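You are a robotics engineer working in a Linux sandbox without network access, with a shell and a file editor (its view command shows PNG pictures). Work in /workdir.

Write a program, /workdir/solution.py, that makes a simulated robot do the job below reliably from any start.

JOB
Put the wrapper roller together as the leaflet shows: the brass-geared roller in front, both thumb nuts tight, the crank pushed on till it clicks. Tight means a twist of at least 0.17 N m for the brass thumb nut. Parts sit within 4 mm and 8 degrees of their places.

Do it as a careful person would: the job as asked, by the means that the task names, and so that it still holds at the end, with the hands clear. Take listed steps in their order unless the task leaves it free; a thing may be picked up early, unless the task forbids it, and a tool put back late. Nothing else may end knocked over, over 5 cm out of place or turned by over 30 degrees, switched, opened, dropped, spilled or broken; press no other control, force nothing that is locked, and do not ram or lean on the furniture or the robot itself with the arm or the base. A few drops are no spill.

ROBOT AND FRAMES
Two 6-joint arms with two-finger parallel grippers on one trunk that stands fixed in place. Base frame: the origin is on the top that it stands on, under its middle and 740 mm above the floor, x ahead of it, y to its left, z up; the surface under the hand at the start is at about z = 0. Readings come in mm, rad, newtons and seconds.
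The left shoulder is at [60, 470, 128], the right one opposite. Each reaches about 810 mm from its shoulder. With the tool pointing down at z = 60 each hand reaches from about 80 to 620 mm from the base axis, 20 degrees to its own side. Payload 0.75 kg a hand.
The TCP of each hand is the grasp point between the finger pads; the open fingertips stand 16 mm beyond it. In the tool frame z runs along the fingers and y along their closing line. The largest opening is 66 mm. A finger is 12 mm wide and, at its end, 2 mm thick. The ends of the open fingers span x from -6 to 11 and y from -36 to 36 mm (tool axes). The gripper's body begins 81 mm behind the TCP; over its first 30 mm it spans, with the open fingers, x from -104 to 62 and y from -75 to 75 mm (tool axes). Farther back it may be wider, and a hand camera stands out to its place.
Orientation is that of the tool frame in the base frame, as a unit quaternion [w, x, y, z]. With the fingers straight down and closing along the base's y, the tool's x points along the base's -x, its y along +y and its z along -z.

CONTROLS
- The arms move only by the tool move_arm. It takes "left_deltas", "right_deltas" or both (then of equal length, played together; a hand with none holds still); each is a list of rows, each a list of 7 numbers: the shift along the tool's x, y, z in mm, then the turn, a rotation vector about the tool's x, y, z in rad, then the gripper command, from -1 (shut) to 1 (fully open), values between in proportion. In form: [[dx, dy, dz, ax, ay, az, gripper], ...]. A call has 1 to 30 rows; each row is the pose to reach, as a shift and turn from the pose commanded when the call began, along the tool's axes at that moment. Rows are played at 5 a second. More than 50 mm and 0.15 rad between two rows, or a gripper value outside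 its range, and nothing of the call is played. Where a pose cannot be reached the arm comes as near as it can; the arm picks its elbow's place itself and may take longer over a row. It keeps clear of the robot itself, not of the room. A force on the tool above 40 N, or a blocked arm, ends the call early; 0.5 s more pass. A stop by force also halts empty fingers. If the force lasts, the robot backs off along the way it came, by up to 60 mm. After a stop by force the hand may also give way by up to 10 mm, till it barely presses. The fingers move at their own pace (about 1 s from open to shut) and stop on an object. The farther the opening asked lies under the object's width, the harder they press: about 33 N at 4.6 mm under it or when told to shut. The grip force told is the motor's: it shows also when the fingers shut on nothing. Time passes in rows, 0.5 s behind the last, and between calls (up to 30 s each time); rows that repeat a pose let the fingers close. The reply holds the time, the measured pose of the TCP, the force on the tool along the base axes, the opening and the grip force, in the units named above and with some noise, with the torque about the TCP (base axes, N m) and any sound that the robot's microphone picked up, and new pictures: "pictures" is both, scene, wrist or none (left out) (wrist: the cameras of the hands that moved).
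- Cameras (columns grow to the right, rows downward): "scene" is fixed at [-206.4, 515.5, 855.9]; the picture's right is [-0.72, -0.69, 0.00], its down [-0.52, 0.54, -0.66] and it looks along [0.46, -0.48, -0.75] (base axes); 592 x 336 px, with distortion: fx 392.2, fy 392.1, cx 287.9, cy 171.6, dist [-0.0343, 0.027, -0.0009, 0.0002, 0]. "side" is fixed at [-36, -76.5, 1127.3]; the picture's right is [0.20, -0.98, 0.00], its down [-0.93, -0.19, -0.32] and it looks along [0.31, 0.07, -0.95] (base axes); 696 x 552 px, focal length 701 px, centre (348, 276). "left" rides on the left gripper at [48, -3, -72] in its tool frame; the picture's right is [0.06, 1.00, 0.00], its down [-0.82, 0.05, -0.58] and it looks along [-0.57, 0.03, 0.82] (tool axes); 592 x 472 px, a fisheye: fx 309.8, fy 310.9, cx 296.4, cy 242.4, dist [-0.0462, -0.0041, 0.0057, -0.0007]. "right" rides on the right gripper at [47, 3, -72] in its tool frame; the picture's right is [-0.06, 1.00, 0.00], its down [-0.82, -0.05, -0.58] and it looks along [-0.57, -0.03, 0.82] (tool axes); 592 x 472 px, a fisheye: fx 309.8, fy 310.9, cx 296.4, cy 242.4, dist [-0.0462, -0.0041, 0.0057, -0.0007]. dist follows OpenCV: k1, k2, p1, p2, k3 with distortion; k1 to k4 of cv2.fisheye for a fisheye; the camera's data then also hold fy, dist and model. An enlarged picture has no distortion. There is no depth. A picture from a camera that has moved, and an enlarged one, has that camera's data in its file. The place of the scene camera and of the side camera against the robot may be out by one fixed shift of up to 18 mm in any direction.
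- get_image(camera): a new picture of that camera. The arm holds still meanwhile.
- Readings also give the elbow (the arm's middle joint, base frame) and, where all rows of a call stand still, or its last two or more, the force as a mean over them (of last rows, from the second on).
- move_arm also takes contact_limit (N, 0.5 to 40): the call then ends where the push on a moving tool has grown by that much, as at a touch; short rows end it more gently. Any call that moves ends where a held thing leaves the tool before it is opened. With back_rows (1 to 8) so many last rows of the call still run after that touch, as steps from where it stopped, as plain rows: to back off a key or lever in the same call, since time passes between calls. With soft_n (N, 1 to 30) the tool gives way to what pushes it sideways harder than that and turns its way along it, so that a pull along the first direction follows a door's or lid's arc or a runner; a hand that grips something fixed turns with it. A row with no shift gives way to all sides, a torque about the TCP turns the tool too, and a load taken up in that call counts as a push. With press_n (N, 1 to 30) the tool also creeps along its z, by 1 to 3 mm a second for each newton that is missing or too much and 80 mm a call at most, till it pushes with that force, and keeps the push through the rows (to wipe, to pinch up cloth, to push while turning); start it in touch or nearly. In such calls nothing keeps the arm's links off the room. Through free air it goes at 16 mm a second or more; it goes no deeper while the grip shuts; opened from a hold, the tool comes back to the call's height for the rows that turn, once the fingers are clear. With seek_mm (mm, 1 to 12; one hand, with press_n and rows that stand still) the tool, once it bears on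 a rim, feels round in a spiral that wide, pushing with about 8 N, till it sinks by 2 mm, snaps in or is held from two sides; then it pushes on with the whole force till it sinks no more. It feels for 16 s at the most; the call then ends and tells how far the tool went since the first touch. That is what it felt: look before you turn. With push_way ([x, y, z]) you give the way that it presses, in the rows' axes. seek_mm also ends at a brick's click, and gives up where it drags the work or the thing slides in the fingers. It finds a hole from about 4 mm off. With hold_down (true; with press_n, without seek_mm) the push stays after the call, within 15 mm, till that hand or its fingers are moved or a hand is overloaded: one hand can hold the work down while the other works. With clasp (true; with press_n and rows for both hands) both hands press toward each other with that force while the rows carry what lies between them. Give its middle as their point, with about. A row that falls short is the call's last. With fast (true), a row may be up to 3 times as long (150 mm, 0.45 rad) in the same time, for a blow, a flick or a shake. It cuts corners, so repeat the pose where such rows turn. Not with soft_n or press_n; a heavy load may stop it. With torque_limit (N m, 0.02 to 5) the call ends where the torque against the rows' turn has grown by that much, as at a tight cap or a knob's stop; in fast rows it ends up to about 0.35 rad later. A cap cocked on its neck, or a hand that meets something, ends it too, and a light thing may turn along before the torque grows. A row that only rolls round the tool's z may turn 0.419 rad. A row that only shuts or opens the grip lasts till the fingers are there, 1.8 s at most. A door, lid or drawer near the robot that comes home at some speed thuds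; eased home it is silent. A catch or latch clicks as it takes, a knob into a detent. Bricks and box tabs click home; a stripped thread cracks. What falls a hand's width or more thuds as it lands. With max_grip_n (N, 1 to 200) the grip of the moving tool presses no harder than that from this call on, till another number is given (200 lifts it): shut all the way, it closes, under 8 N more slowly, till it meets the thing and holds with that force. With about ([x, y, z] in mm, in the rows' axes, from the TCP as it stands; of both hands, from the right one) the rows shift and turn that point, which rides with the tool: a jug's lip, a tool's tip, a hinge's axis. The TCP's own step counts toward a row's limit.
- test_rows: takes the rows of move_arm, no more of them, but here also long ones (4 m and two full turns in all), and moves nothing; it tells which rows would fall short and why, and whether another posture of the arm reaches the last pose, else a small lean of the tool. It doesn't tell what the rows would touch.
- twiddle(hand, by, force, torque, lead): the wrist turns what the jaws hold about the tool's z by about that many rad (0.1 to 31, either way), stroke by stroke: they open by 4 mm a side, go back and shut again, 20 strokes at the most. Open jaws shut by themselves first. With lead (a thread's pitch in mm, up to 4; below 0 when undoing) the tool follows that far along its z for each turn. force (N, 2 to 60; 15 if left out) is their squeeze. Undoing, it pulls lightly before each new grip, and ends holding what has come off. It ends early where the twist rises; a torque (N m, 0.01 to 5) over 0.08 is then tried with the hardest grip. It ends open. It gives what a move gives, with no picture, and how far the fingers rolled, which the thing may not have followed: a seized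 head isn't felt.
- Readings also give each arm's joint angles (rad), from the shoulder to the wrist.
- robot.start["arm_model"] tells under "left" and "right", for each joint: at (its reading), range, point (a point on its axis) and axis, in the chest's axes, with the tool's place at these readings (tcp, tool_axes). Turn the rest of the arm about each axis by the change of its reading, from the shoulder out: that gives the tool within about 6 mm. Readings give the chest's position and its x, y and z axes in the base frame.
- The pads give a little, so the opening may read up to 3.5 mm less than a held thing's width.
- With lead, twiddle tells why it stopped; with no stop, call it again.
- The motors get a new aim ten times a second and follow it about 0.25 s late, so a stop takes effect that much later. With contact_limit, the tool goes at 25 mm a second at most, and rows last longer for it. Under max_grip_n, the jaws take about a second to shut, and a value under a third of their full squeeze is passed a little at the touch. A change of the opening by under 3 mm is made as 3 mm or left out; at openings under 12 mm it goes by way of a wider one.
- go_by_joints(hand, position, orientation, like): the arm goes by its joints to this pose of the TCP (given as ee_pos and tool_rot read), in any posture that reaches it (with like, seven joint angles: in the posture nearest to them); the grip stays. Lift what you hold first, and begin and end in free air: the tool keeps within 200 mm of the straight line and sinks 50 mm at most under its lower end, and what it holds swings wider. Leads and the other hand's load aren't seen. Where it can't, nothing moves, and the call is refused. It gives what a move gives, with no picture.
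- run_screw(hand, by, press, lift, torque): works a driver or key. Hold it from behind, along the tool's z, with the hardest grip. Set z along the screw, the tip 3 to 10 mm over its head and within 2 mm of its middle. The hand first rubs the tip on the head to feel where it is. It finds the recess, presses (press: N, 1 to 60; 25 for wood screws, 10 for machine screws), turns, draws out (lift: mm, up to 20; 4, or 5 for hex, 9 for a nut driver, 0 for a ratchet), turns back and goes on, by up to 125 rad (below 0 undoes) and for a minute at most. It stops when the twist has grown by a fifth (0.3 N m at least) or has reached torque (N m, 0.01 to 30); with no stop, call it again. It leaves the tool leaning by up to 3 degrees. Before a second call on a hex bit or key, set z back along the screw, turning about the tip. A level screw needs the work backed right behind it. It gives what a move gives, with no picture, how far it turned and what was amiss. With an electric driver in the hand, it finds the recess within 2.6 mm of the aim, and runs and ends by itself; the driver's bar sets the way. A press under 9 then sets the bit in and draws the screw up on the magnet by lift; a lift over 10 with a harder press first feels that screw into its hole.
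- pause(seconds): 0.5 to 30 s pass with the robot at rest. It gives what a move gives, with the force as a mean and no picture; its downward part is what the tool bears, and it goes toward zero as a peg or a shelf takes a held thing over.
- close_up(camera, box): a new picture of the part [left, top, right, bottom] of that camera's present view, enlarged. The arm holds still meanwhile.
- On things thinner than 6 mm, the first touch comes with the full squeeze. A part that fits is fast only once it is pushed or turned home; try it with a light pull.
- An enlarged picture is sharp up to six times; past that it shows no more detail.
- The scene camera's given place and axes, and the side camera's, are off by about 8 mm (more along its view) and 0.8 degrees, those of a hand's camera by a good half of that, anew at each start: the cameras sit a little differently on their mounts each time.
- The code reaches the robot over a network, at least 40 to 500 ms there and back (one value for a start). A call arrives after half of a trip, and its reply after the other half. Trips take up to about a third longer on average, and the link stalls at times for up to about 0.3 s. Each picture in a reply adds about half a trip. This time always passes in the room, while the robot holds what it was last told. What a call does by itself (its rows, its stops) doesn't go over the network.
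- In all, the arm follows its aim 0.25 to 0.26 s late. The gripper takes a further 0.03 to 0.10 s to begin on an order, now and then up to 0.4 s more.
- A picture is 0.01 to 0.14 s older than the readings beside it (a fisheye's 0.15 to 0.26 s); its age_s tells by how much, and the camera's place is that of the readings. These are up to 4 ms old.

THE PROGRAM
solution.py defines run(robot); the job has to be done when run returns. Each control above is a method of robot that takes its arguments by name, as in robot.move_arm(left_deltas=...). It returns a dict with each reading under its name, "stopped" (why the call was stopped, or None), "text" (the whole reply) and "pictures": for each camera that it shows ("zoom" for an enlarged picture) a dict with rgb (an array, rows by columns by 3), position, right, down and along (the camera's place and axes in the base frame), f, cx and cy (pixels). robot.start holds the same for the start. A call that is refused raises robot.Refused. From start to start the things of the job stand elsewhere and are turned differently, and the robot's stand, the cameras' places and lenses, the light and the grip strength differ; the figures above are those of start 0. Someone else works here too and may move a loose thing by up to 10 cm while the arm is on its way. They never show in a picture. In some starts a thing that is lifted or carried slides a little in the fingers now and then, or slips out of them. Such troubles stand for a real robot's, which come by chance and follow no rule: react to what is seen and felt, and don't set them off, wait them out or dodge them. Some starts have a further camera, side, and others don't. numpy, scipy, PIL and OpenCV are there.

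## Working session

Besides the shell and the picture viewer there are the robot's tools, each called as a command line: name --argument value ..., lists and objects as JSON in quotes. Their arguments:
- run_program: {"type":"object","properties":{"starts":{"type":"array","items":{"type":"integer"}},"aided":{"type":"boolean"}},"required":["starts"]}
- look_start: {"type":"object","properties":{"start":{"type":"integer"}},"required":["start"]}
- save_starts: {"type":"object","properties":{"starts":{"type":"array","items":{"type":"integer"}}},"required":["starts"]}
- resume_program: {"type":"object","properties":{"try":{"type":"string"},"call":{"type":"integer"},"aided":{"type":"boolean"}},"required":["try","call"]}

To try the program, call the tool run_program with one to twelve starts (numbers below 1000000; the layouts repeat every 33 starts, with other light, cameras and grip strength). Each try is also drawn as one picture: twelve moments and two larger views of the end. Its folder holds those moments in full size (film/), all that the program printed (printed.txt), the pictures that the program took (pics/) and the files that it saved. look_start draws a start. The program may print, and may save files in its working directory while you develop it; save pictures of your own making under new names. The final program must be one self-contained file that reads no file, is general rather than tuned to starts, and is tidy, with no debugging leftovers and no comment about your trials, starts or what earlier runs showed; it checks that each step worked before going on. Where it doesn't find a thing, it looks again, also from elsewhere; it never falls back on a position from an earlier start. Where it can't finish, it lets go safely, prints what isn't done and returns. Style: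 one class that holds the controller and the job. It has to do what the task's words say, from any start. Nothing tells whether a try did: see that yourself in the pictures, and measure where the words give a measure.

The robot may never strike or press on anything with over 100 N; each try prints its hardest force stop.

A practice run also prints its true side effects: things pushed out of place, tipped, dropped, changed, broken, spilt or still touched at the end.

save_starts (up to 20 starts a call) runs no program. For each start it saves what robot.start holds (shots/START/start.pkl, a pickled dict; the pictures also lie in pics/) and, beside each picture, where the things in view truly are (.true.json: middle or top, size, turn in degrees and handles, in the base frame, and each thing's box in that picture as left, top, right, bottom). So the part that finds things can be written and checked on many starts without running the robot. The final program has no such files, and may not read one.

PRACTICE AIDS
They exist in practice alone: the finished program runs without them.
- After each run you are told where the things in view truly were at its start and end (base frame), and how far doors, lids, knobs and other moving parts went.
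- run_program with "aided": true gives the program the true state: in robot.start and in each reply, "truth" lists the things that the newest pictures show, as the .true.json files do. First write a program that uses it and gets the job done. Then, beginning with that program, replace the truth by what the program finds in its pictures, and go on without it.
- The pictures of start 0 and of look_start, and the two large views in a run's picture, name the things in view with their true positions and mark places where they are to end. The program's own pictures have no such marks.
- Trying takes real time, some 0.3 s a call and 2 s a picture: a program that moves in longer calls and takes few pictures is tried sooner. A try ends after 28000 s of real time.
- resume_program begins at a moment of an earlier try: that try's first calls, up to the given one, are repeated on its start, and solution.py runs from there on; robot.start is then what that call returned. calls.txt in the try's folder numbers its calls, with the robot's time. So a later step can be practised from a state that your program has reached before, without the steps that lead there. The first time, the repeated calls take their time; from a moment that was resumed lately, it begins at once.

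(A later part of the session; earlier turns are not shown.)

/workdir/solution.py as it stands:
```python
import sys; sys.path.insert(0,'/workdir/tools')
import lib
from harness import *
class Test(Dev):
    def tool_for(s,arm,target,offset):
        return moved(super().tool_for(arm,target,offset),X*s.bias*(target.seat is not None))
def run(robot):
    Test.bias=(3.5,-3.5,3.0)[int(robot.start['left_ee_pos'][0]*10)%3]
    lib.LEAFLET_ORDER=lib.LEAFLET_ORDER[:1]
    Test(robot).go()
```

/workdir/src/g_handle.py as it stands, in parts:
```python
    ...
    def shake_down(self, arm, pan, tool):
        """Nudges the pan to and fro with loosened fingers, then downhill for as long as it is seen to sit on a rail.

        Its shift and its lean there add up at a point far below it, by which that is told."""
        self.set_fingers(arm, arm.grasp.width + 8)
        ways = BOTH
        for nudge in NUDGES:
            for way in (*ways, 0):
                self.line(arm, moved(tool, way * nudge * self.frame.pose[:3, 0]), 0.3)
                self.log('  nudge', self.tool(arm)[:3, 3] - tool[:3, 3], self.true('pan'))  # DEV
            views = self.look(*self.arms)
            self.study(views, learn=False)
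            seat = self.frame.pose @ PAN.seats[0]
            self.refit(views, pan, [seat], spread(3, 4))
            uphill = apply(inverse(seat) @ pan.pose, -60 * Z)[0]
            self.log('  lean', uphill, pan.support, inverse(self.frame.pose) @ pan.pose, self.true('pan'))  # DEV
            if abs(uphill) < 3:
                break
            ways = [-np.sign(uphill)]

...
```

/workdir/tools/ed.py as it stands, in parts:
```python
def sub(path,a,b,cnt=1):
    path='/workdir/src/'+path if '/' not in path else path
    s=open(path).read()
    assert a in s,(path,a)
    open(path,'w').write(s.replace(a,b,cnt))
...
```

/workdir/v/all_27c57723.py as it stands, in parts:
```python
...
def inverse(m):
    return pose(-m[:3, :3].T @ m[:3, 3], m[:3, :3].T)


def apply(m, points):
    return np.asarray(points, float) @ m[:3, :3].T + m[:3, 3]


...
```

run_program --starts '[376,378,134,363]' --aided true

```text
start 376: the program ran to its end; ended at 176 s after 93 calls; force stops 0; side effects: none; picture: runs/060_start376/film.png
truly, at the start (base frame, mm): steel flour pan middle [236.0, 322.0, 18.0], turned 83.0 degrees; white wiper bar middle [515.0, -340.0, 23.0], turned -90.0 degrees; drive roller middle [490.0, 231.0, 25.0], turned 0.0 degrees; blue bearing block middle [271.0, -36.0, 23.0], turned -22.0 degrees; white wiper bar middle [470.0, -340.0, 23.0], turned -90.0 degrees; idler roller middle [420.0, 242.0, 25.0], turned 0.0 degrees; blue bearing block middle [128.0, -178.0, 15.0], turned -40.0 degrees; yellow hopper middle [272.0, -462.0, 30.0], turned -108.0 degrees; grey gear guard middle [375.0, -245.0, 58.0], turned -90.0 degrees; brass thumb nut middle [275.0, -135.0, 17.0], turned -90.0 degrees; brass thumb nut middle [288.0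, -199.0, 17.0], turned -89.0 degrees; crank middle [400.0, -367.0, 19.0], turned 0.0 degrees; red roller frame middle [415.0, -36.0, 77.0], turned -90.0 degrees; green drying board middle [385.0, -50.0, 11.0], turned -90.0 degrees; wrapper roller leaflet middle [640.0, -50.0, 133.0], turned -90.0 degrees
truly, at the end (base frame, mm): steel flour pan middle [415.0, -51.0, 34.0], turned 89.0 degrees; white wiper bar middle [515.0, -340.0, 23.0], turned -90.0 degrees; drive roller middle [490.0, 230.0, 25.0], turned 0.0 degrees; blue bearing block middle [271.0, -36.0, 23.0], turned -22.0 degrees; white wiper bar middle [470.0, -340.0, 23.0], turned -90.0 degrees; idler roller middle [420.0, 241.0, 25.0], turned 0.0 degrees; blue bearing block middle [128.0, -178.0, 15.0], turned -40.0 degrees; yellow hopper middle [272.0, -462.0, 30.0], turned -108.0 degrees; grey gear guard middle [375.0, -245.0, 58.0], turned -90.0 degrees; brass thumb nut middle [275.0, -135.0, 17.0], turned -90.0 degrees; brass thumb nut middle [288.0, -199.0, 17.0], turned -90.0 degrees; crank middle [400.0, -368.0, 19.0], turned 0.0 degrees; delivery label middle [295.0, -700.0, 75.0], turned -90.0 degrees; label feeder middle [321.0, -700.0, 38.0], turned -90.0 degrees; prawn dumpling pack middle [125.0, -715.0, 20.0], turned -87.0 degrees; chicken dumpling pack middle [25.0, -715.0, 20.0], turned -87.0 degrees
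The wrapper roller is put together.
calls 93 pics 19 real 221 cpu 31

start 378: the program ran to its end; ended at 159 s after 93 calls; force stops 0; side effects: none; picture: runs/060_start378/film.png
truly, at the start (base frame, mm): steel flour pan middle [256.0, 292.0, 18.0], turned 77.0 degrees; white wiper bar middle [465.0, -340.0, 23.0], turned -90.0 degrees; drive roller middle [440.0, 231.0, 25.0], turned 0.0 degrees; blue bearing block middle [116.0, -180.0, 15.0], turned 168.0 degrees; white wiper bar middle [271.0, -451.0, 23.0], turned -94.0 degrees; idler roller middle [370.0, 242.0, 25.0], turned 0.0 degrees; blue bearing block middle [145.0, -70.0, 15.0], turned -172.0 degrees; yellow hopper middle [142.0, -306.0, 27.0], turned 170.0 degrees; grey gear guard middle [325.0, -245.0, 58.0], turned -90.0 degrees; brass thumb nut middle [229.0, -162.0, 17.0], turned 56.0 degrees; brass thumb nut middle [225.0, -205.0, 17.0], turned -90.0 degrees; crank middle [350.0, -367.0, 19.0], turned 0.0 degrees; red roller frame middle [365.0, -36.0, 77.0], turned -90.0 degrees; green drying board middle [335.0, -50.0, 11.0], turned -90.0 degrees; wrapper roller leaflet middle [591.0, -42.0, 133.0], turned -89.0 degrees
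truly, at the end (base frame, mm): steel flour pan middle [364.0, -50.0, 31.0], turned 90.0 degrees; white wiper bar middle [465.0, -340.0, 23.0], turned -90.0 degrees; drive roller middle [440.0, 231.0, 25.0], turned 0.0 degrees; blue bearing block middle [116.0, -180.0, 15.0], turned 168.0 degrees; white wiper bar middle [271.0, -451.0, 23.0], turned -94.0 degrees; idler roller middle [370.0, 242.0, 25.0], turned 0.0 degrees; blue bearing block middle [145.0, -70.0, 15.0], turned -172.0 degrees; yellow hopper middle [142.0, -306.0, 27.0], turned 170.0 degrees; grey gear guard middle [325.0, -245.0, 58.0], turned -90.0 degrees; brass thumb nut middle [229.0, -162.0, 17.0], turned 56.0 degrees; brass thumb nut middle [225.0, -205.0, 17.0], turned -90.0 degrees; crank middle [350.0, -367.0, 19.0], turned 0.0 degrees; delivery label middle [245.0, -700.0, 75.0], turned -90.0 degrees; label feeder middle [271.0, -700.0, 38.0], turned -90.0 degrees; prawn dumpling pack middle [75.0, -715.0, 20.0], turned -87.0 degrees
The wrapper roller is put together.
calls 93 pics 19 real 199 cpu 30

start 134: the program ran to its end; ended at 146 s after 95 calls; force stops 0; side effects: none; picture: runs/060_start134/film.png
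truly, at the start (base frame, mm): steel flour pan middle [293.0, 260.0, 18.0], turned -166.0 degrees; white wiper bar middle [515.0, -290.0, 23.0], turned -90.0 degrees; drive roller middle [490.0, 281.0, 25.0], turned 0.0 degrees; blue bearing block middle [202.0, 8.0, 15.0], turned 73.0 degrees; white wiper bar middle [470.0, -290.0, 23.0], turned -90.0 degrees; idler roller middle [420.0, 292.0, 25.0], turned 0.0 degrees; blue bearing block middle [224.0, 87.0, 19.0], turned -127.0 degrees; yellow hopper middle [208.0, -327.0, 26.0], turned 89.0 degrees; grey gear guard middle [375.0, -195.0, 58.0], turned -90.0 degrees; brass thumb nut middle [295.0, -109.0, 17.0], turned -118.0 degrees; brass thumb nut middle [275.0, -155.0, 17.0], turned -90.0 degrees; crank middle [400.0, -317.0, 19.0], turned 0.0 degrees; delivery label middle [295.0, -650.0, 75.0], turned -90.0 degrees; label feeder middle [321.0, -650.0, 38.0], turned -90.0 degrees; red roller frame middle [415.0, 14.0, 77.0], turned -90.0 degrees; green drying board middle [385.0, 0.0, 11.0], turned -90.0 degrees
truly, at the end (base frame, mm): steel flour pan middle [413.0, 2.0, 31.0], turned -90.0 degrees; white wiper bar middle [515.0, -290.0, 23.0], turned -90.0 degrees; drive roller middle [490.0, 280.0, 25.0], turned 0.0 degrees; blue bearing block middle [202.0, 8.0, 15.0], turned 73.0 degrees; white wiper bar middle [470.0, -290.0, 23.0], turned -90.0 degrees; idler roller middle [420.0, 291.0, 25.0], turned 0.0 degrees; blue bearing block middle [224.0, 87.0, 19.0], turned -127.0 degrees; yellow hopper middle [208.0, -327.0, 26.0], turned 89.0 degrees; grey gear guard middle [375.0, -195.0, 58.0], turned -90.0 degrees; brass thumb nut middle [295.0, -109.0, 17.0], turned -118.0 degrees; brass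 thumb nut middle [275.0, -155.0, 17.0], turned -90.0 degrees; crank middle [400.0, -318.0, 19.0], turned 0.0 degrees; delivery label middle [295.0, -650.0, 75.0], turned -90.0 degrees; label feeder middle [321.0, -650.0, 38.0], turned -90.0 degrees; prawn dumpling pack middle [125.0, -665.0, 20.0], turned -87.0 degrees; chicken dumpling pack middle [25.0, -665.0, 20.0], turned -87.0 degrees
The wrapper roller is put together.
calls 95 pics 19 real 188 cpu 29

start 363: the program ran to its end; ended at 165 s after 98 calls; force stops 0; side effects: none; picture: runs/060_start363/film.png
truly, at the start (base frame, mm): steel flour pan middle [225.0, 285.0, 18.0], turned -153.0 degrees; white wiper bar middle [515.0, -290.0, 23.0], turned -90.0 degrees; drive roller middle [490.0, 281.0, 25.0], turned 0.0 degrees; blue bearing block middle [294.0, 120.0, 23.0], turned -177.0 degrees; white wiper bar middle [558.0, -355.0, 4.0], turned 87.0 degrees; idler roller middle [420.0, 292.0, 25.0], turned 0.0 degrees; blue bearing block middle [225.0, 32.0, 19.0], turned 83.0 degrees; yellow hopper middle [179.0, -300.0, 26.0], turned -51.0 degrees; grey gear guard middle [375.0, -195.0, 58.0], turned -90.0 degrees; brass thumb nut middle [275.0, -85.0, 17.0], turned -90.0 degrees; brass thumb nut middle [269.0, -139.0, 17.0], turned -77.0 degrees; crank middle [400.0, -317.0, 19.0], turned 0.0 degrees; red roller frame middle [415.0, 14.0, 77.0], turned -90.0 degrees; green drying board middle [385.0, 0.0, 11.0], turned -90.0 degrees; wrapper roller leaflet middle [640.0, 68.0, 133.0], turned -90.0 degrees
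truly, at the end (base frame, mm): steel flour pan middle [414.0, 1.0, 31.0], turned 90.0 degrees; white wiper bar middle [515.0, -290.0, 23.0], turned -90.0 degrees; drive roller middle [490.0, 280.0, 25.0], turned 0.0 degrees; blue bearing block middle [294.0, 120.0, 23.0], turned -177.0 degrees; white wiper bar middle [558.0, -355.0, 4.0], turned 87.0 degrees; idler roller middle [420.0, 291.0, 25.0], turned 0.0 degrees; blue bearing block middle [225.0, 32.0, 19.0], turned 83.0 degrees; yellow hopper middle [179.0, -300.0, 26.0], turned -51.0 degrees; grey gear guard middle [375.0, -195.0, 58.0], turned -90.0 degrees; brass thumb nut middle [275.0, -85.0, 17.0], turned -90.0 degrees; brass thumb nut middle [269.0, -139.0, 17.0], turned -77.0 degrees; crank middle [400.0, -318.0, 19.0], turned 0.0 degrees; delivery label middle [295.0, -650.0, 75.0], turned -90.0 degrees; label feeder middle [321.0, -650.0, 38.0], turned -90.0 degrees; prawn dumpling pack middle [125.0, -665.0, 20.0], turned -87.0 degrees; chicken dumpling pack middle [25.0, -665.0, 20.0], turned -87.0 degrees
The wrapper roller is put together.
calls 98 pics 19 real 208 cpu 29
```

```bash
cd /workdir && for s in 376 378 134 363; do echo == $s; grep -E "short|  lean|left at|TROUBLE|nudge" runs/060_start$s/log.txt | sed 's/frame \[.*//' | cut -c1-170; done; grep -E "PLAN|DELIVER|shut|hold|align" runs/060_start376/log.txt | cut -c1-200; ls runs/060_start376/look*|tail -5
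```

```text
== 376
  77  146   short 2.41 T[4, -2, 34] yaw 90 tilt 3 
  80  150   nudge [6.09 -1.46 3.01] T[6, -1, 34] yaw 91 tilt 3 
  81  152   nudge [-6.97 0.44 4.11] T[1, -1, 34] yaw 89 tilt 3 
  82  154   nudge [-1.51 0.03 2.60] T[0, -1, 34] yaw 89 tilt 3 
  85  155   lean 1.93 0.93 [-1.1 -2.2 23.3 0.2 -2.4 -1.2] T[0, -1, 34] yaw 89 tilt 3 
  91  164   left at pan free 0.96 [0.3 -1.4 24.0 -4.8 -0.2 178.5] seat 0.93 146 [-0.3 -2.4 22.8 -2.0 -0.6 178.6] T[0, -1, 34] yaw 89 tilt 3 
== 378
  76  132   short -1.06 T[4, 0, 34] yaw 90 tilt 3 
  79  135   nudge [6.03 -0.74 2.54] T[7, 2, 34] yaw 91 tilt 3 
  80  137   nudge [-8.53 -0.91 3.29] T[0, 0, 31] yaw 90 tilt 0 
  81  138   nudge [-2.32 0.38 2.13] T[-1, 0, 31] yaw 90 tilt 0 
  84  139   lean -0.80 0.91 [-1.4 -1.1 21.2 0.3 -0.1 -0.5] T[-1, 0, 31] yaw 90 tilt 0 
  90  146   left at pan free 0.98 [-1.8 -0.5 20.3 2.2 -0.4 179.4] seat 0.97 164 [-1.3 -0.3 20.9 0.5 -0.3 179.4] T[-1, 0, 31] yaw 90 tilt 0 
== 134
  77  120   short 0.93 T[-3, -2, 36] yaw -90 tilt 0 
  80  123   nudge [6.35 -0.55 0.58] T[-1, -1, 31] yaw -90 tilt 0 
  81  125   nudge [-2.64 1.71 1.22] T[-2, 0, 31] yaw -90 tilt 0 
  82  126   nudge [-1.56 1.62 1.19] T[-2, 2, 31] yaw -90 tilt 0 
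  85  127   lean 0.19 0.91 [-1.5 2.8 20.1 0.9 -1.2 0.1] T[-2, 2, 31] yaw -90 tilt 0 
  91  133   left at pan free 0.95 [-1.8 1.6 20.1 0.3 -2.1 179.9] seat 0.96 184 [-1.5 1.8 21.1 -0.5 -0.4 179.9] T[-2, 2, 31] yaw -90 tilt 0 
== 363
  80  137   short 1.35 T[-4, -1, 36] yaw 90 tilt 0 
  83  140   nudge [8.67 1.18 1.92] T[1, -1, 31] yaw 90 tilt 0 
  84  142   nudge [-1.96 2.53 2.99] T[-1, 1, 31] yaw 90 tilt 0 
  85  143   nudge [-0.30 1.35 1.87] T[-1, 1, 31] yaw 90 tilt 0 
  88  144   lean 0.86 0.94 [-1.1 2.3 20.4 0.3 -1.4 0.1] T[-1, 1, 31] yaw 90 tilt 0 
  94  151   left at pan free 0.95 [-1.6 1.5 20.7 0.6 -0.4 0.0] seat 0.95 187 [-1.7 1.6 20.8 0.3 -0.1 -0.0] T[-1, 1, 31] yaw 90 tilt 0 
  29   48 PLAN pan [242.1 322.9 6.0 -5.7 -0.7 172.5] left 2.01 open 26 to [416.8 -51.4 20.7 0.0 0.0 179.8] 3 16
  37   87   shut [-0.0 -0.7 -0.2 0.5 0.3 -0.1] 2.60
  38   89 DELIVER pan left 0.53 to [416.8 -51.4 20.7 0.0 0.0 179.8] 0 16
  44  106   hold [2.9 0.2 -2.9 0.7 0.4 2.1] 2.20 at [-108.8 1.6 56.6 0.9 -2.2 177.7] T[-109, 4, 57] yaw 90 tilt 2 frame [415.0, -36.0] -90
  47  112   align 14.52 0.72
  50  114   hold [0.8 1.7 -1.0 0.1 0.2 -1.8] 2.20 at [-107.9 2.4 70.1 -0.8 0.4 -178.2] T[-109, 2, 71] yaw 92 tilt 0 frame [415.0, -36.0] -90
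  51  117   align 3.07 0.81
  69  134   hold [-0.3 -2.1 -0.8 0.5 0.4 -1.6] 2.20 at [0.2 0.9 46.3 -1.7 0.2 -179.0] T[1, 1, 46] yaw 90 tilt 0 frame [415.0, -36.0] -90
  72  140   align 2.59 1.17
runs/060_start376/look0069.png
runs/060_start376/look0084.png
runs/060_start376/look0085.png
runs/060_start376/look0090.png
runs/060_start376/look0091.png
```

```bash
cd /workdir && python3 - <<'EOF'
import sys; sys.path.insert(0,'tools')
from ed import *
sub('g_handle.py',"""            uphill = apply(inverse(seat) @ pan.pose, -60 * Z)[0]
""","""            uphill, _, rise = apply(inverse(seat) @ pan.pose, -60 * Z) + 60 * Z
""")
sub('g_handle.py',"            if abs(uphill) < 3:\n","            if abs(uphill) + rise < 3:\n")
sub('g_handle.py',"Its shift and its lean there add up at a point far below it, by which that is told.","That is told by a point far below it, at which its shift, its lean and its rise add up.")
EOF
python3 tools/build.py && awk 'length>120' solution.py; python3 -c "import solution" && python3 tools/unused.py; grep -n "DEV\|self.log\|self.snap\|self.mark\|self.keep\|self.trace" solution.py; cp solution.py final_061.py; wc -l solution.py
```

```text
2117 solution.py
Traceback (most recent call last):
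  File "/workdir/tools/unused.py", line 2, in <module>
    src=open(sys.argv[1]).read(); t=ast.parse(src)
             ~~~~~~~~^^^
IndexError: list index out of range
```

```bash
cd /workdir && python3 tools/unused.py solution.py; cmp solution.py final_061.py && echo same
```

```text
unused local reach {'self'}
unused local bodies {'self'}
unused local raised {'self'}
unused local calibrate_camera {'self'}
unused local access {'self'}
same
```

run_program --starts '[409,410,412,413,414,416,418,420,423,424,426,428]'

```text
start 409: the program ran to its end; ended at 1418 s after 790 calls; force stops 0; side effects: none; picture: runs/061_start409/film.png
truly, at the start (base frame, mm): steel flour pan middle [236.0, 322.0, 18.0], turned 83.0 degrees; white wiper bar middle [515.0, -340.0, 23.0], turned -90.0 degrees; drive roller middle [490.0, 231.0, 25.0], turned 0.0 degrees; blue bearing block middle [271.0, -36.0, 23.0], turned -22.0 degrees; white wiper bar middle [470.0, -340.0, 23.0], turned -90.0 degrees; idler roller middle [420.0, 242.0, 25.0], turned 0.0 degrees; blue bearing block middle [128.0, -178.0, 15.0], turned -40.0 degrees; yellow hopper middle [272.0, -462.0, 30.0], turned -108.0 degrees; grey gear guard middle [375.0, -245.0, 58.0], turned -90.0 degrees; brass thumb nut middle [275.0, -135.0, 17.0], turned -90.0 degrees; brass thumb nut middle [288.0, -199.0, 17.0], turned -89.0 degrees; crank middle [400.0, -367.0, 19.0], turned 0.0 degrees; red roller frame middle [415.0, -36.0, 77.0], turned -90.0 degrees; green drying board middle [385.0, -50.0, 11.0], turned -90.0 degrees; wrapper roller leaflet middle [640.0, -50.0, 133.0], turned -90.0 degrees
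truly, at the end (base frame, mm): steel flour pan middle [413.0, -48.0, 31.0], turned -90.0 degrees; white wiper bar middle [377.0, -51.0, 105.0], turned -90.0 degrees; drive roller middle [399.0, -53.0, 98.0], turned -180.0 degrees; blue bearing block middle [415.0, 40.0, 118.0], turned 90.0 degrees; white wiper bar middle [453.0, -51.0, 105.0], turned 90.0 degrees; idler roller middle [430.0, -44.0, 98.0], turned 180.0 degrees; blue bearing block middle [415.0, -141.0, 118.0], turned 90.0 degrees; yellow hopper middle [416.0, -50.0, 134.0], turned 90.0 degrees; grey gear guard middle [414.0, 64.0, 71.0], turned -90.0 degrees; brass thumb nut middle [415.0, 40.0, 142.0], turned -84.0 degrees; brass thumb nut middle [415.0, -140.0, 142.0], turned -111.0 degrees; crank middle [400.0, -195.0, 70.0], turned 2.0 degrees; delivery label middle [295.0, -700.0, 75.0], turned -90.0 degrees; label feeder middle [321.0, -700.0, 38.0], turned -90.0 degrees; prawn dumpling pack middle [125.0, -715.0, 20.0], turned -87.0 degrees; chicken dumpling pack middle [25.0, -715.0, 20.0], turned -87.0 degrees
The wrapper roller is put together.

start 410: the program ran to its end; ended at 1412 s after 788 calls; force stops 0; side effects: none; picture: runs/061_start410/film.png
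truly, at the start (base frame, mm): steel flour pan middle [291.0, 388.0, 18.0], turned -50.0 degrees; white wiper bar middle [515.0, -290.0, 23.0], turned -90.0 degrees; drive roller middle [490.0, 281.0, 25.0], turned 0.0 degrees; blue bearing block middle [280.0, 177.0, 23.0], turned -94.0 degrees; white wiper bar middle [470.0, -290.0, 23.0], turned -90.0 degrees; idler roller middle [420.0, 292.0, 25.0], turned 0.0 degrees; blue bearing block middle [142.0, -40.0, 15.0], turned -166.0 degrees; yellow hopper middle [247.0, -392.0, 26.0], turned -99.0 degrees; grey gear guard middle [375.0, -195.0, 58.0], turned -90.0 degrees; brass thumb nut middle [275.0, -85.0, 17.0], turned -90.0 degrees; brass thumb nut middle [258.0, -134.0, 17.0], turned -145.0 degrees; crank middle [400.0, -317.0, 19.0], turned 0.0 degrees; red roller frame middle [415.0, 14.0, 77.0], turned -90.0 degrees; green drying board middle [385.0, 0.0, 11.0], turned -90.0 degrees; wrapper roller leaflet middle [642.0, -9.0, 133.0], turned -89.0 degrees
truly, at the end (base frame, mm): steel flour pan middle [413.0, 2.0, 31.0], turned 90.0 degrees; white wiper bar middle [377.0, 0.0, 105.0], turned -90.0 degrees; drive roller middle [399.0, -2.0, 98.0], turned 0.0 degrees; blue bearing block middle [415.0, 91.0, 118.0], turned -90.0 degrees; white wiper bar middle [453.0, 0.0, 105.0], turned -90.0 degrees; idler roller middle [430.0, 5.0, 98.0], turned -180.0 degrees; blue bearing block middle [415.0, -89.0, 118.0], turned -90.0 degrees; yellow hopper middle [415.0, 0.0, 134.0], turned 90.0 degrees; grey gear guard middle [415.0, 115.0, 71.0], turned -90.0 degrees; brass thumb nut middle [415.0, 91.0, 142.0], turned -159.0 degrees; brass thumb nut middle [415.0, -89.0, 142.0], turned -100.0 degrees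; crank middle [400.0, -144.0, 70.0], turned 5.0 degrees; delivery label middle [295.0, -650.0, 75.0], turned -90.0 degrees; label feeder middle [321.0, -650.0, 38.0], turned -90.0 degrees; prawn dumpling pack middle [125.0, -665.0, 20.0], turned -87.0 degrees; chicken dumpling pack middle [25.0, -665.0, 20.0], turned -87.0 degrees
Mishap: the right hand was pushed aside
The wrapper roller is put together.

start 412: the program ran to its end; ended at 1462 s after 879 calls; force stops 0; side effects: none; picture: runs/061_start412/film.png
truly, at the start (base frame, mm): steel flour pan middle [237.0, 303.0, 18.0], turned 91.0 degrees; white wiper bar middle [515.0, -340.0, 23.0], turned -90.0 degrees; drive roller middle [490.0, 231.0, 25.0], turned 0.0 degrees; blue bearing block middle [217.0, 114.0, 19.0], turned -53.0 degrees; white wiper bar middle [470.0, -340.0, 23.0], turned -90.0 degrees; idler roller middle [420.0, 242.0, 25.0], turned 0.0 degrees; blue bearing block middle [176.0, -67.0, 15.0], turned -85.0 degrees; yellow hopper middle [231.0, -457.0, 26.0], turned -72.0 degrees; grey gear guard middle [375.0, -245.0, 58.0], turned -90.0 degrees; brass thumb nut middle [278.0, -69.0, 17.0], turned 7.0 degrees; brass thumb nut middle [262.0, -257.0, 17.0], turned 130.0 degrees; crank middle [400.0, -367.0, 19.0], turned 0.0 degrees; delivery label middle [295.0, -700.0, 75.0], turned -90.0 degrees; label feeder middle [321.0, -700.0, 38.0], turned -90.0 degrees; red roller frame middle [415.0, -36.0, 77.0], turned -90.0 degrees; green drying board middle [385.0, -50.0, 11.0], turned -90.0 degrees
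truly, at the end (base frame, mm): steel flour pan middle [413.0, -50.0, 31.0], turned 90.0 degrees; white wiper bar middle [377.0, -51.0, 105.0], turned -90.0 degrees; drive roller middle [400.0, -53.0, 98.0], turned 0.0 degrees; blue bearing block middle [414.0, -140.0, 118.0], turned -90.0 degrees; white wiper bar middle [453.0, -52.0, 105.0], turned 90.0 degrees; idler roller middle [431.0, -45.0, 98.0], turned 180.0 degrees; blue bearing block middle [415.0, 40.0, 118.0], turned -90.0 degrees; yellow hopper middle [415.0, -51.0, 134.0], turned 90.0 degrees; grey gear guard middle [416.0, 64.0, 71.0], turned -90.0 degrees; brass thumb nut middle [415.0, -140.0, 142.0], turned -12.0 degrees; brass thumb nut middle [415.0, 40.0, 142.0], turned -120.0 degrees; crank middle [400.0, -195.0, 70.0], turned 3.0 degrees; delivery label middle [295.0, -700.0, 75.0], turned -90.0 degrees; label feeder middle [321.0, -700.0, 38.0], turned -90.0 degrees; prawn dumpling pack middle [125.0, -715.0, 20.0], turned -87.0 degrees; chicken dumpling pack middle [25.0, -715.0, 20.0], turned -87.0 degrees
Mishap: the left arm was stopped: stopped in row 6 (left hand): the held thing left the tool; the commanded pose is now the measured one
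Mishap: the idler is not where it was
Mishap: the left arm was stopped: stopped in row 5 (left hand): the held thing left the tool; the commanded pose is now the measured one
Mishap: a nut did not get tight
The wrapper roller is put together.

start 413: the program ran to its end; ended at 1182 s after 726 calls; force stops 0; side effects: none; picture: runs/061_start413/film.png
truly, at the start (base frame, mm): steel flour pan middle [280.0, 316.0, 18.0], turned 24.0 degrees; white wiper bar middle [515.0, -290.0, 23.0], turned -90.0 degrees; drive roller middle [490.0, 281.0, 25.0], turned 0.0 degrees; blue bearing block middle [172.0, -28.0, 15.0], turned 147.0 degrees; white wiper bar middle [470.0, -290.0, 23.0], turned -90.0 degrees; idler roller middle [420.0, 292.0, 25.0], turned 0.0 degrees; blue bearing block middle [290.0, 63.0, 23.0], turned 161.0 degrees; yellow hopper middle [216.0, -290.0, 26.0], turned -89.0 degrees; grey gear guard middle [375.0, -195.0, 58.0], turned -90.0 degrees; brass thumb nut middle [265.0, -33.0, 17.0], turned 61.0 degrees; brass thumb nut middle [275.0, -155.0, 17.0], turned -90.0 degrees; crank middle [400.0, -317.0, 19.0], turned 0.0 degrees; red roller frame middle [415.0, 14.0, 77.0], turned -90.0 degrees; green drying board middle [385.0, 0.0, 11.0], turned -90.0 degrees; wrapper roller leaflet middle [637.0, 0.0, 133.0], turned -90.0 degrees
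truly, at the end (base frame, mm): steel flour pan middle [413.0, 2.0, 31.0], turned 90.0 degrees; white wiper bar middle [453.0, 0.0, 105.0], turned -90.0 degrees; drive roller middle [400.0, -2.0, 98.0], turned 0.0 degrees; blue bearing block middle [415.0, -89.0, 118.0], turned -90.0 degrees; white wiper bar middle [377.0, 1.0, 105.0], turned 90.0 degrees; idler roller middle [431.0, 6.0, 98.0], turned 180.0 degrees; blue bearing block middle [415.0, 91.0, 118.0], turned -90.0 degrees; yellow hopper middle [415.0, 1.0, 134.0], turned 90.0 degrees; grey gear guard middle [415.0, 116.0, 71.0], turned -90.0 degrees; brass thumb nut middle [415.0, 91.0, 142.0], turned 81.0 degrees; brass thumb nut middle [415.0, -89.0, 142.0], turned 25.0 degrees; crank middle [399.0, -144.0, 70.0], turned 178.0 degrees; delivery label middle [295.0, -650.0, 75.0], turned -90.0 degrees; label feeder middle [321.0, -650.0, 38.0], turned -90.0 degrees; prawn dumpling pack middle [125.0, -665.0, 20.0], turned -87.0 degrees
The wrapper roller is put together.

start 414: the program ran to its end; ended at 1415 s after 782 calls; force stops 0; side effects: none; picture: runs/061_start414/film.png
truly, at the start (base frame, mm): steel flour pan middle [252.0, 304.0, 18.0], turned -114.0 degrees; white wiper bar middle [515.0, -290.0, 23.0], turned -90.0 degrees; drive roller middle [490.0, 281.0, 25.0], turned 0.0 degrees; blue bearing block middle [164.0, -18.0, 15.0], turned -73.0 degrees; white wiper bar middle [470.0, -290.0, 23.0], turned -90.0 degrees; idler roller middle [420.0, 292.0, 25.0], turned 0.0 degrees; blue bearing block middle [126.0, 109.0, 15.0], turned 166.0 degrees; yellow hopper middle [255.0, -351.0, 30.0], turned 23.0 degrees; grey gear guard middle [375.0,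 -195.0, 58.0], turned -90.0 degrees; brass thumb nut middle [274.0, -66.0, 17.0], turned 79.0 degrees; brass thumb nut middle [256.0, -144.0, 17.0], turned 36.0 degrees; crank middle [400.0, -317.0, 19.0], turned 0.0 degrees; red roller frame middle [415.0, 14.0, 77.0], turned -90.0 degrees; green drying board middle [385.0, 0.0, 11.0], turned -90.0 degrees; wrapper roller leaflet middle [637.0, 0.0, 133.0], turned -90.0 degrees
truly, at the end (base frame, mm): steel flour pan middle [413.0, 1.0, 31.0], turned -90.0 degrees; white wiper bar middle [376.0, 1.0, 105.0], turned -90.0 degrees; drive roller middle [399.0, -2.0, 98.0], turned 180.0 degrees; blue bearing block middle [415.0, 90.0, 118.0], turned 90.0 degrees; white wiper bar middle [452.0, 2.0, 105.0], turned -90.0 degrees; idler roller middle [430.0, 6.0, 98.0], turned 180.0 degrees; blue bearing block middle [415.0, -90.0, 118.0], turned 90.0 degrees; yellow hopper middle [415.0, -1.0, 134.0], turned 90.0 degrees; grey gear guard middle [414.0, 116.0, 71.0], turned -89.0 degrees; brass thumb nut middle [415.0, 90.0, 142.0], turned 133.0 degrees; brass thumb nut middle [415.0, -90.0, 142.0], turned -148.0 degrees; crank middle [399.0, -144.0, 70.0], turned 2.0 degrees; delivery label middle [295.0, -650.0, 75.0], turned -90.0 degrees; label feeder middle [321.0, -650.0, 38.0], turned -90.0 degrees; prawn dumpling pack middle [125.0, -665.0, 20.0], turned -87.0 degrees; chicken dumpling pack middle [25.0, -665.0, 20.0], turned -87.0 degrees
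Mishap: the crank did not click home
The wrapper roller is put together.

start 416: the program ran to its end; ended at 1406 s after 789 calls; force stops 0; side effects: none; picture: runs/061_start416/film.png
truly, at the start (base frame, mm): steel flour pan middle [309.0, 368.0, 18.0], turned -67.0 degrees; white wiper bar middle [515.0, -290.0, 23.0], turned -90.0 degrees; drive roller middle [490.0, 281.0, 25.0], turned 0.0 degrees; blue bearing block middle [154.0, -63.0, 15.0], turned 107.0 degrees; white wiper bar middle [470.0, -290.0, 23.0], turned -90.0 degrees; idler roller middle [420.0, 292.0, 25.0], turned 0.0 degrees; blue bearing block middle [83.0, 105.0, 15.0], turned -51.0 degrees; yellow hopper middle [247.0, -385.0, 26.0], turned 162.0 degrees; grey gear guard middle [375.0, -195.0, 58.0], turned -90.0 degrees; brass thumb nut middle [275.0, -85.0, 17.0], turned -90.0 degrees; brass thumb nut middle [267.0, -165.0, 17.0], turned 118.0 degrees; crank middle [400.0, -317.0, 19.0], turned 0.0 degrees; delivery label middle [295.0, -650.0, 75.0], turned -90.0 degrees; label feeder middle [321.0, -650.0, 38.0], turned -90.0 degrees; prawn dumpling pack middle [125.0, -665.0, 20.0], turned -87.0 degrees; red roller frame middle [415.0, 14.0, 77.0], turned -90.0 degrees
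truly, at the end (base frame, mm): steel flour pan middle [413.0, 2.0, 31.0], turned 90.0 degrees; white wiper bar middle [377.0, 1.0, 105.0], turned -90.0 degrees; drive roller middle [399.0, -2.0, 98.0], turned 0.0 degrees; blue bearing block middle [415.0, 91.0, 118.0], turned -90.0 degrees; white wiper bar middle [453.0, 0.0, 105.0], turned -90.0 degrees; idler roller middle [431.0, 9.0, 98.0], turned 180.0 degrees; blue bearing block middle [415.0, -89.0, 118.0], turned 90.0 degrees; yellow hopper middle [415.0, 0.0, 134.0], turned -90.0 degrees; grey gear guard middle [415.0, 115.0, 71.0], turned -90.0 degrees; brass thumb nut middle [415.0, 91.0, 142.0], turned -154.0 degrees; brass thumb nut middle [415.0, -89.0, 142.0], turned -70.0 degrees; crank middle [399.0, -144.0, 70.0], turned 10.0 degrees; delivery label middle [295.0, -650.0, 75.0], turned -90.0 degrees; label feeder middle [321.0, -650.0, 38.0], turned -90.0 degrees; prawn dumpling pack middle [125.0, -665.0, 20.0], turned -87.0 degrees; chicken dumpling pack middle [25.0, -665.0, 20.0], turned -87.0 degrees
Mishap: the crank did not go in
The wrapper roller is put together.

start 418: the program ran to its end; ended at 1484 s after 737 calls; force stops 0; side effects: none; picture: runs/061_start418/film.png
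truly, at the start (base frame, mm): steel flour pan middle [238.0, 286.0, 18.0], turned -83.0 degrees; white wiper bar middle [515.0, -290.0, 23.0], turned -90.0 degrees; drive roller middle [490.0, 281.0, 25.0], turned 0.0 degrees; blue bearing block middle [283.0, 90.0, 23.0], turned -125.0 degrees; white wiper bar middle [470.0, -290.0, 23.0], turned -90.0 degrees; idler roller middle [420.0, 292.0, 25.0], turned 0.0 degrees; blue bearing block middle [261.0, -25.0, 23.0], turned -83.0 degrees; yellow hopper middle [226.0, -261.0, 30.0], turned 22.0 degrees; grey gear guard middle [375.0, -195.0, 58.0], turned -90.0 degrees; brass thumb nut middle [275.0, -85.0, 17.0], turned -90.0 degrees; brass thumb nut middle [263.0, -134.0, 17.0], turned -12.0 degrees; crank middle [400.0, -317.0, 19.0], turned 0.0 degrees; red roller frame middle [415.0, 14.0, 77.0], turned -90.0 degrees; green drying board middle [385.0, 0.0, 11.0], turned -90.0 degrees; wrapper roller leaflet middle [637.0, 0.0, 133.0], turned -90.0 degrees
truly, at the end (base frame, mm): steel flour pan middle [413.0, 1.0, 31.0], turned 90.0 degrees; white wiper bar middle [377.0, 2.0, 105.0], turned -90.0 degrees; drive roller middle [399.0, -2.0, 98.0], turned -180.0 degrees; blue bearing block middle [414.0, -90.0, 118.0], turned -90.0 degrees; white wiper bar middle [453.0, 2.0, 105.0], turned -90.0 degrees; idler roller middle [431.0, 7.0, 98.0], turned 180.0 degrees; blue bearing block middle [415.0, 91.0, 118.0], turned 90.0 degrees; yellow hopper middle [415.0, 0.0, 134.0], turned 90.0 degrees; grey gear guard middle [415.0, 116.0, 71.0], turned -90.0 degrees; brass thumb nut middle [415.0, 91.0, 142.0], turned -92.0 degrees; brass thumb nut middle [415.0, -89.0, 142.0], turned 165.0 degrees; crank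 middle [400.0, -144.0, 70.0], turned 4.0 degrees; delivery label middle [295.0, -650.0, 75.0], turned -90.0 degrees; label feeder middle [321.0, -650.0, 38.0], turned -90.0 degrees; prawn dumpling pack middle [125.0, -665.0, 20.0], turned -87.0 degrees; chicken dumpling pack middle [25.0, -665.0, 20.0], turned -87.0 degrees
The wrapper roller is put together.

start 420: the program ran to its end; ended at 1500 s after 776 calls; force stops 0; side effects: none; picture: runs/061_start420/film.png
truly, at the start (base frame, mm): steel flour pan middle [234.0, 363.0, 18.0], turned 78.0 degrees; white wiper bar middle [515.0, -290.0, 23.0], turned -90.0 degrees; drive roller middle [490.0, 281.0, 25.0], turned 0.0 degrees; blue bearing block middle [218.0, 161.0, 19.0], turned -133.0 degrees; white wiper bar middle [470.0, -290.0, 23.0], turned -90.0 degrees; idler roller middle [420.0, 292.0, 25.0], turned 0.0 degrees; blue bearing block middle [284.0, -53.0, 23.0], turned 125.0 degrees; yellow hopper middle [230.0, -369.0, 26.0], turned -51.0 degrees; grey gear guard middle [375.0, -195.0, 58.0], turned -90.0 degrees; brass thumb nut middle [285.0, -144.0, 17.0], turned -141.0 degrees; brass thumb nut middle [288.0, -209.0, 17.0], turned 21.0 degrees; crank middle [400.0, -317.0, 19.0], turned 0.0 degrees; red roller frame middle [415.0, 14.0, 77.0], turned -90.0 degrees; green drying board middle [385.0, 0.0, 11.0], turned -90.0 degrees; wrapper roller leaflet middle [645.0, -7.0, 133.0], turned -90.0 degrees
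truly, at the end (base frame, mm): steel flour pan middle [414.0, 0.0, 31.0], turned -90.0 degrees; white wiper bar middle [377.0, 0.0, 105.0], turned -90.0 degrees; drive roller middle [399.0, -2.0, 98.0], turned 0.0 degrees; blue bearing block middle [415.0, 91.0, 118.0], turned -89.0 degrees; white wiper bar middle [453.0, 0.0, 105.0], turned -90.0 degrees; idler roller middle [431.0, 5.0, 98.0], turned 180.0 degrees; blue bearing block middle [415.0, -90.0, 118.0], turned -90.0 degrees; yellow hopper middle [414.0, -1.0, 134.0], turned 90.0 degrees; grey gear guard middle [414.0, 115.0, 71.0], turned -90.0 degrees; brass thumb nut middle [415.0, 90.0, 142.0], turned -165.0 degrees; brass thumb nut middle [415.0, -90.0, 142.0], turned 64.0 degrees; crank middle [400.0, -144.0, 70.0], turned 0.0 degrees; delivery label middle [295.0, -650.0, 75.0], turned -90.0 degrees; label feeder middle [321.0, -650.0, 38.0], turned -90.0 degrees; prawn dumpling pack middle [125.0, -665.0, 20.0], turned -87.0 degrees; chicken dumpling pack middle [25.0, -665.0, 20.0], turned -87.0 degrees
Mishap: the crank did not go in
The wrapper roller is put together.

start 423: the program ran to its end; ended at 1478 s after 806 calls; force stops 0; side effects: none; picture: runs/061_start423/film.png
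truly, at the start (base frame, mm): steel flour pan middle [235.0, 303.0, 18.0], turned -14.0 degrees; white wiper bar middle [515.0, -290.0, 23.0], turned -90.0 degrees; drive roller middle [490.0, 281.0, 25.0], turned 0.0 degrees; blue bearing block middle [278.0, 27.0, 23.0], turned -101.0 degrees; white wiper bar middle [470.0, -290.0, 23.0], turned -90.0 degrees; idler roller middle [420.0, 292.0, 25.0], turned 0.0 degrees; blue bearing block middle [148.0, -40.0, 15.0], turned -18.0 degrees; yellow hopper middle [247.0, -344.0, 30.0], turned 3.0 degrees; grey gear guard middle [375.0, -195.0, 58.0], turned -90.0 degrees; brass thumb nut middle [270.0, -24.0, 17.0], turned 128.0 degrees; brass thumb nut middle [289.0, -206.0, 17.0], turned 5.0 degrees; crank middle [400.0, -317.0, 19.0], turned 0.0 degrees; red roller frame middle [415.0, 14.0, 77.0], turned -90.0 degrees; green drying board middle [385.0, 0.0, 11.0], turned -90.0 degrees; wrapper roller leaflet middle [637.0, 0.0, 133.0], turned -90.0 degrees
truly, at the end (base frame, mm): steel flour pan middle [413.0, 2.0, 31.0], turned 90.0 degrees; white wiper bar middle [376.0, 0.0, 105.0], turned -90.0 degrees; drive roller middle [399.0, -2.0, 98.0], turned 0.0 degrees; blue bearing block middle [415.0, -89.0, 118.0], turned -90.0 degrees; white wiper bar middle [453.0, 1.0, 105.0], turned -90.0 degrees; idler roller middle [430.0, 6.0, 98.0], turned -180.0 degrees; blue bearing block middle [414.0, 90.0, 118.0], turned 90.0 degrees; yellow hopper middle [415.0, -1.0, 136.0], turned 90.0 degrees; grey gear guard middle [414.0, 115.0, 71.0], turned -90.0 degrees; brass thumb nut middle [415.0, 91.0, 142.0], turned -58.0 degrees; brass thumb nut middle [415.0, -89.0, 142.0], turned 47.0 degrees; crank middle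 [399.0, -144.0, 70.0], turned 0.0 degrees; delivery label middle [295.0, -650.0, 75.0], turned -90.0 degrees; label feeder middle [321.0, -650.0, 38.0], turned -90.0 degrees; prawn dumpling pack middle [125.0, -665.0, 20.0], turned -87.0 degrees; chicken dumpling pack middle [25.0, -665.0, 20.0], turned -87.0 degrees
Mishap: the bar is not in its seat
Mishap: the right hand was pushed aside
The wrapper roller is put together.

start 424: the program ran to its end; ended at 1577 s after 772 calls; force stops 0; side effects: none; picture: runs/061_start424/film.png
truly, at the start (base frame, mm): steel flour pan middle [267.0, 346.0, 18.0], turned -108.0 degrees; white wiper bar middle [515.0, -290.0, 23.0], turned -90.0 degrees; drive roller middle [490.0, 281.0, 25.0], turned 0.0 degrees; blue bearing block middle [286.0, 71.0, 23.0], turned -28.0 degrees; white wiper bar middle [470.0, -290.0, 23.0], turned -90.0 degrees; idler roller middle [420.0, 292.0, 25.0], turned 0.0 degrees; blue bearing block middle [174.0, 56.0, 15.0], turned -145.0 degrees; yellow hopper middle [227.0, -322.0, 26.0], turned 62.0 degrees; grey gear guard middle [375.0, -195.0, 58.0], turned -90.0 degrees; brass thumb nut middle [270.0, -51.0, 17.0], turned -120.0 degrees; brass thumb nut middle [275.0, -155.0, 17.0], turned -90.0 degrees; crank middle [400.0, -317.0, 19.0], turned 0.0 degrees; red roller frame middle [415.0, 14.0, 77.0], turned -90.0 degrees; green drying board middle [385.0, 0.0, 11.0], turned -90.0 degrees; wrapper roller leaflet middle [637.0, 0.0, 133.0], turned -90.0 degrees
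truly, at the end (base frame, mm): steel flour pan middle [413.0, 0.0, 31.0], turned -90.0 degrees; white wiper bar middle [377.0, 0.0, 105.0], turned -90.0 degrees; drive roller middle [399.0, -2.0, 98.0], turned 0.0 degrees; blue bearing block middle [414.0, 91.0, 118.0], turned 90.0 degrees; white wiper bar middle [453.0, 0.0, 105.0], turned -90.0 degrees; idler roller middle [431.0, 5.0, 98.0], turned 180.0 degrees; blue bearing block middle [415.0, -90.0, 118.0], turned -90.0 degrees; yellow hopper middle [415.0, 0.0, 134.0], turned 90.0 degrees; grey gear guard middle [415.0, 115.0, 71.0], turned -90.0 degrees; brass thumb nut middle [415.0, 90.0, 142.0], turned 122.0 degrees; brass thumb nut middle [415.0, -90.0, 142.0], turned 179.0 degrees; crank middle [399.0, -144.0, 70.0], turned 1.0 degrees; delivery label middle [295.0, -650.0, 75.0], turned -90.0 degrees; label feeder middle [321.0, -650.0, 38.0], turned -90.0 degrees; prawn dumpling pack middle [125.0, -665.0, 20.0], turned -87.0 degrees; chicken dumpling pack middle [25.0, -665.0, 20.0], turned -87.0 degrees
Mishap: the nut is not where it was
The wrapper roller is put together.

start 426: the program ran to its end; ended at 1273 s after 727 calls; force stops 0; side effects: none; picture: runs/061_start426/film.png
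truly, at the start (base frame, mm): steel flour pan middle [222.0, 327.0, 17.0], turned 121.0 degrees; white wiper bar middle [515.0, -290.0, 23.0], turned -90.0 degrees; drive roller middle [490.0, 281.0, 25.0], turned 0.0 degrees; blue bearing block middle [257.0, 162.0, 23.0], turned 144.0 degrees; white wiper bar middle [470.0, -290.0, 23.0], turned -90.0 degrees; idler roller middle [420.0, 292.0, 25.0], turned 0.0 degrees; blue bearing block middle [237.0, 56.0, 23.0], turned -8.0 degrees; yellow hopper middle [192.0, -323.0, 28.0], turned 167.0 degrees; grey gear guard middle [375.0, -195.0, 58.0], turned -90.0 degrees; brass thumb nut middle [272.0, -30.0, 17.0], turned -148.0 degrees; brass thumb nut middle [275.0, -155.0, 17.0], turned -90.0 degrees; crank middle [400.0, -317.0, 19.0], turned 0.0 degrees; red roller frame middle [415.0, 14.0, 77.0], turned -90.0 degrees; green drying board middle [385.0, 0.0, 11.0], turned -90.0 degrees; wrapper roller leaflet middle [637.0, 0.0, 133.0], turned -90.0 degrees
truly, at the end (base frame, mm): steel flour pan middle [413.0, 2.0, 31.0], turned -90.0 degrees; white wiper bar middle [377.0, 1.0, 105.0], turned -90.0 degrees; drive roller middle [399.0, -2.0, 98.0], turned 0.0 degrees; blue bearing block middle [415.0, -91.0, 118.0], turned -89.0 degrees; white wiper bar middle [452.0, 0.0, 105.0], turned -90.0 degrees; idler roller middle [431.0, 7.0, 98.0], turned -180.0 degrees; blue bearing block middle [415.0, 91.0, 118.0], turned 90.0 degrees; yellow hopper middle [416.0, -1.0, 134.0], turned -90.0 degrees; grey gear guard middle [414.0, 115.0, 71.0], turned -90.0 degrees; brass thumb nut middle [415.0, 90.0, 142.0], turned 175.0 degrees; brass thumb nut middle [415.0, -90.0, 142.0], turned -28.0 degrees; crank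 middle [400.0, -144.0, 70.0], turned 2.0 degrees; delivery label middle [295.0, -650.0, 75.0], turned -90.0 degrees; label feeder middle [321.0, -650.0, 38.0], turned -90.0 degrees; prawn dumpling pack middle [125.0, -665.0, 20.0], turned -87.0 degrees; chicken dumpling pack middle [25.0, -665.0, 20.0], turned -87.0 degrees
Mishap: the right arm was stopped: stopped in row 5 (right hand): the held thing left the tool; the commanded pose is now the measured one
The wrapper roller is put together.

start 428: the program ran to its end; ended at 1221 s after 748 calls; force stops 0; side effects: none; picture: runs/061_start428/film.png
truly, at the start (base frame, mm): steel flour pan middle [260.0, 338.0, 18.0], turned 71.0 degrees; white wiper bar middle [515.0, -290.0, 23.0], turned -90.0 degrees; drive roller middle [490.0, 281.0, 25.0], turned 0.0 degrees; blue bearing block middle [266.0, 115.0, 23.0], turned 91.0 degrees; white wiper bar middle [470.0, -290.0, 23.0], turned -90.0 degrees; idler roller middle [420.0, 292.0, 25.0], turned 0.0 degrees; blue bearing block middle [214.0, -3.0, 19.0], turned 73.0 degrees; yellow hopper middle [213.0, -298.0, 26.0], turned 126.0 degrees; grey gear guard middle [375.0, -195.0, 58.0], turned -90.0 degrees; brass thumb nut middle [275.0, -85.0, 17.0], turned -90.0 degrees; brass thumb nut middle [275.0, -155.0, 17.0], turned -90.0 degrees; crank middle [400.0, -317.0, 19.0], turned 0.0 degrees; red roller frame middle [415.0, 14.0, 77.0], turned -90.0 degrees; green drying board middle [385.0, 0.0, 11.0], turned -90.0 degrees; wrapper roller leaflet middle [641.0, -10.0, 133.0], turned -89.0 degrees
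truly, at the end (base frame, mm): steel flour pan middle [413.0, 1.0, 31.0], turned -90.0 degrees; white wiper bar middle [377.0, 0.0, 105.0], turned -90.0 degrees; drive roller middle [399.0, -2.0, 98.0], turned 0.0 degrees; blue bearing block middle [415.0, 91.0, 118.0], turned 90.0 degrees; white wiper bar middle [453.0, 0.0, 105.0], turned -90.0 degrees; idler roller middle [431.0, 7.0, 98.0], turned -180.0 degrees; blue bearing block middle [415.0, -90.0, 119.0], turned 90.0 degrees; yellow hopper middle [416.0, 0.0, 134.0], turned -90.0 degrees; grey gear guard middle [414.0, 114.0, 71.0], turned -90.0 degrees; brass thumb nut middle [415.0, 90.0, 142.0], turned -98.0 degrees; brass thumb nut middle [415.0, -90.0, 142.0], turned -7.0 degrees; crank middle [399.0, -144.0, 70.0], turned 7.0 degrees; delivery label middle [295.0, -650.0, 75.0], turned -90.0 degrees; label feeder middle [321.0, -650.0, 38.0], turned -90.0 degrees; prawn dumpling pack middle [125.0, -665.0, 20.0], turned -87.0 degrees; chicken dumpling pack middle [25.0, -665.0, 20.0], turned -87.0 degrees
The wrapper roller is put together.
```

```bash
cd /workdir
cmp solution.py final_061.py && echo same; python3 -c "
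import cv2
for s in (423,416): print(cv2.imread(f'runs/061_start{s}/film.png').shape)"; ls runs/061_start423/film
```

```text
same
(1000, 1280, 3)
(1000, 1280, 3)
00_0s.png
01_37s.png
02_113s.png
03_159s.png
04_229s.png
05_335s.png
06_519s.png
07_720s.png
08_894s.png
09_1048s.png
10_1291s.png
11_1478s.png
```

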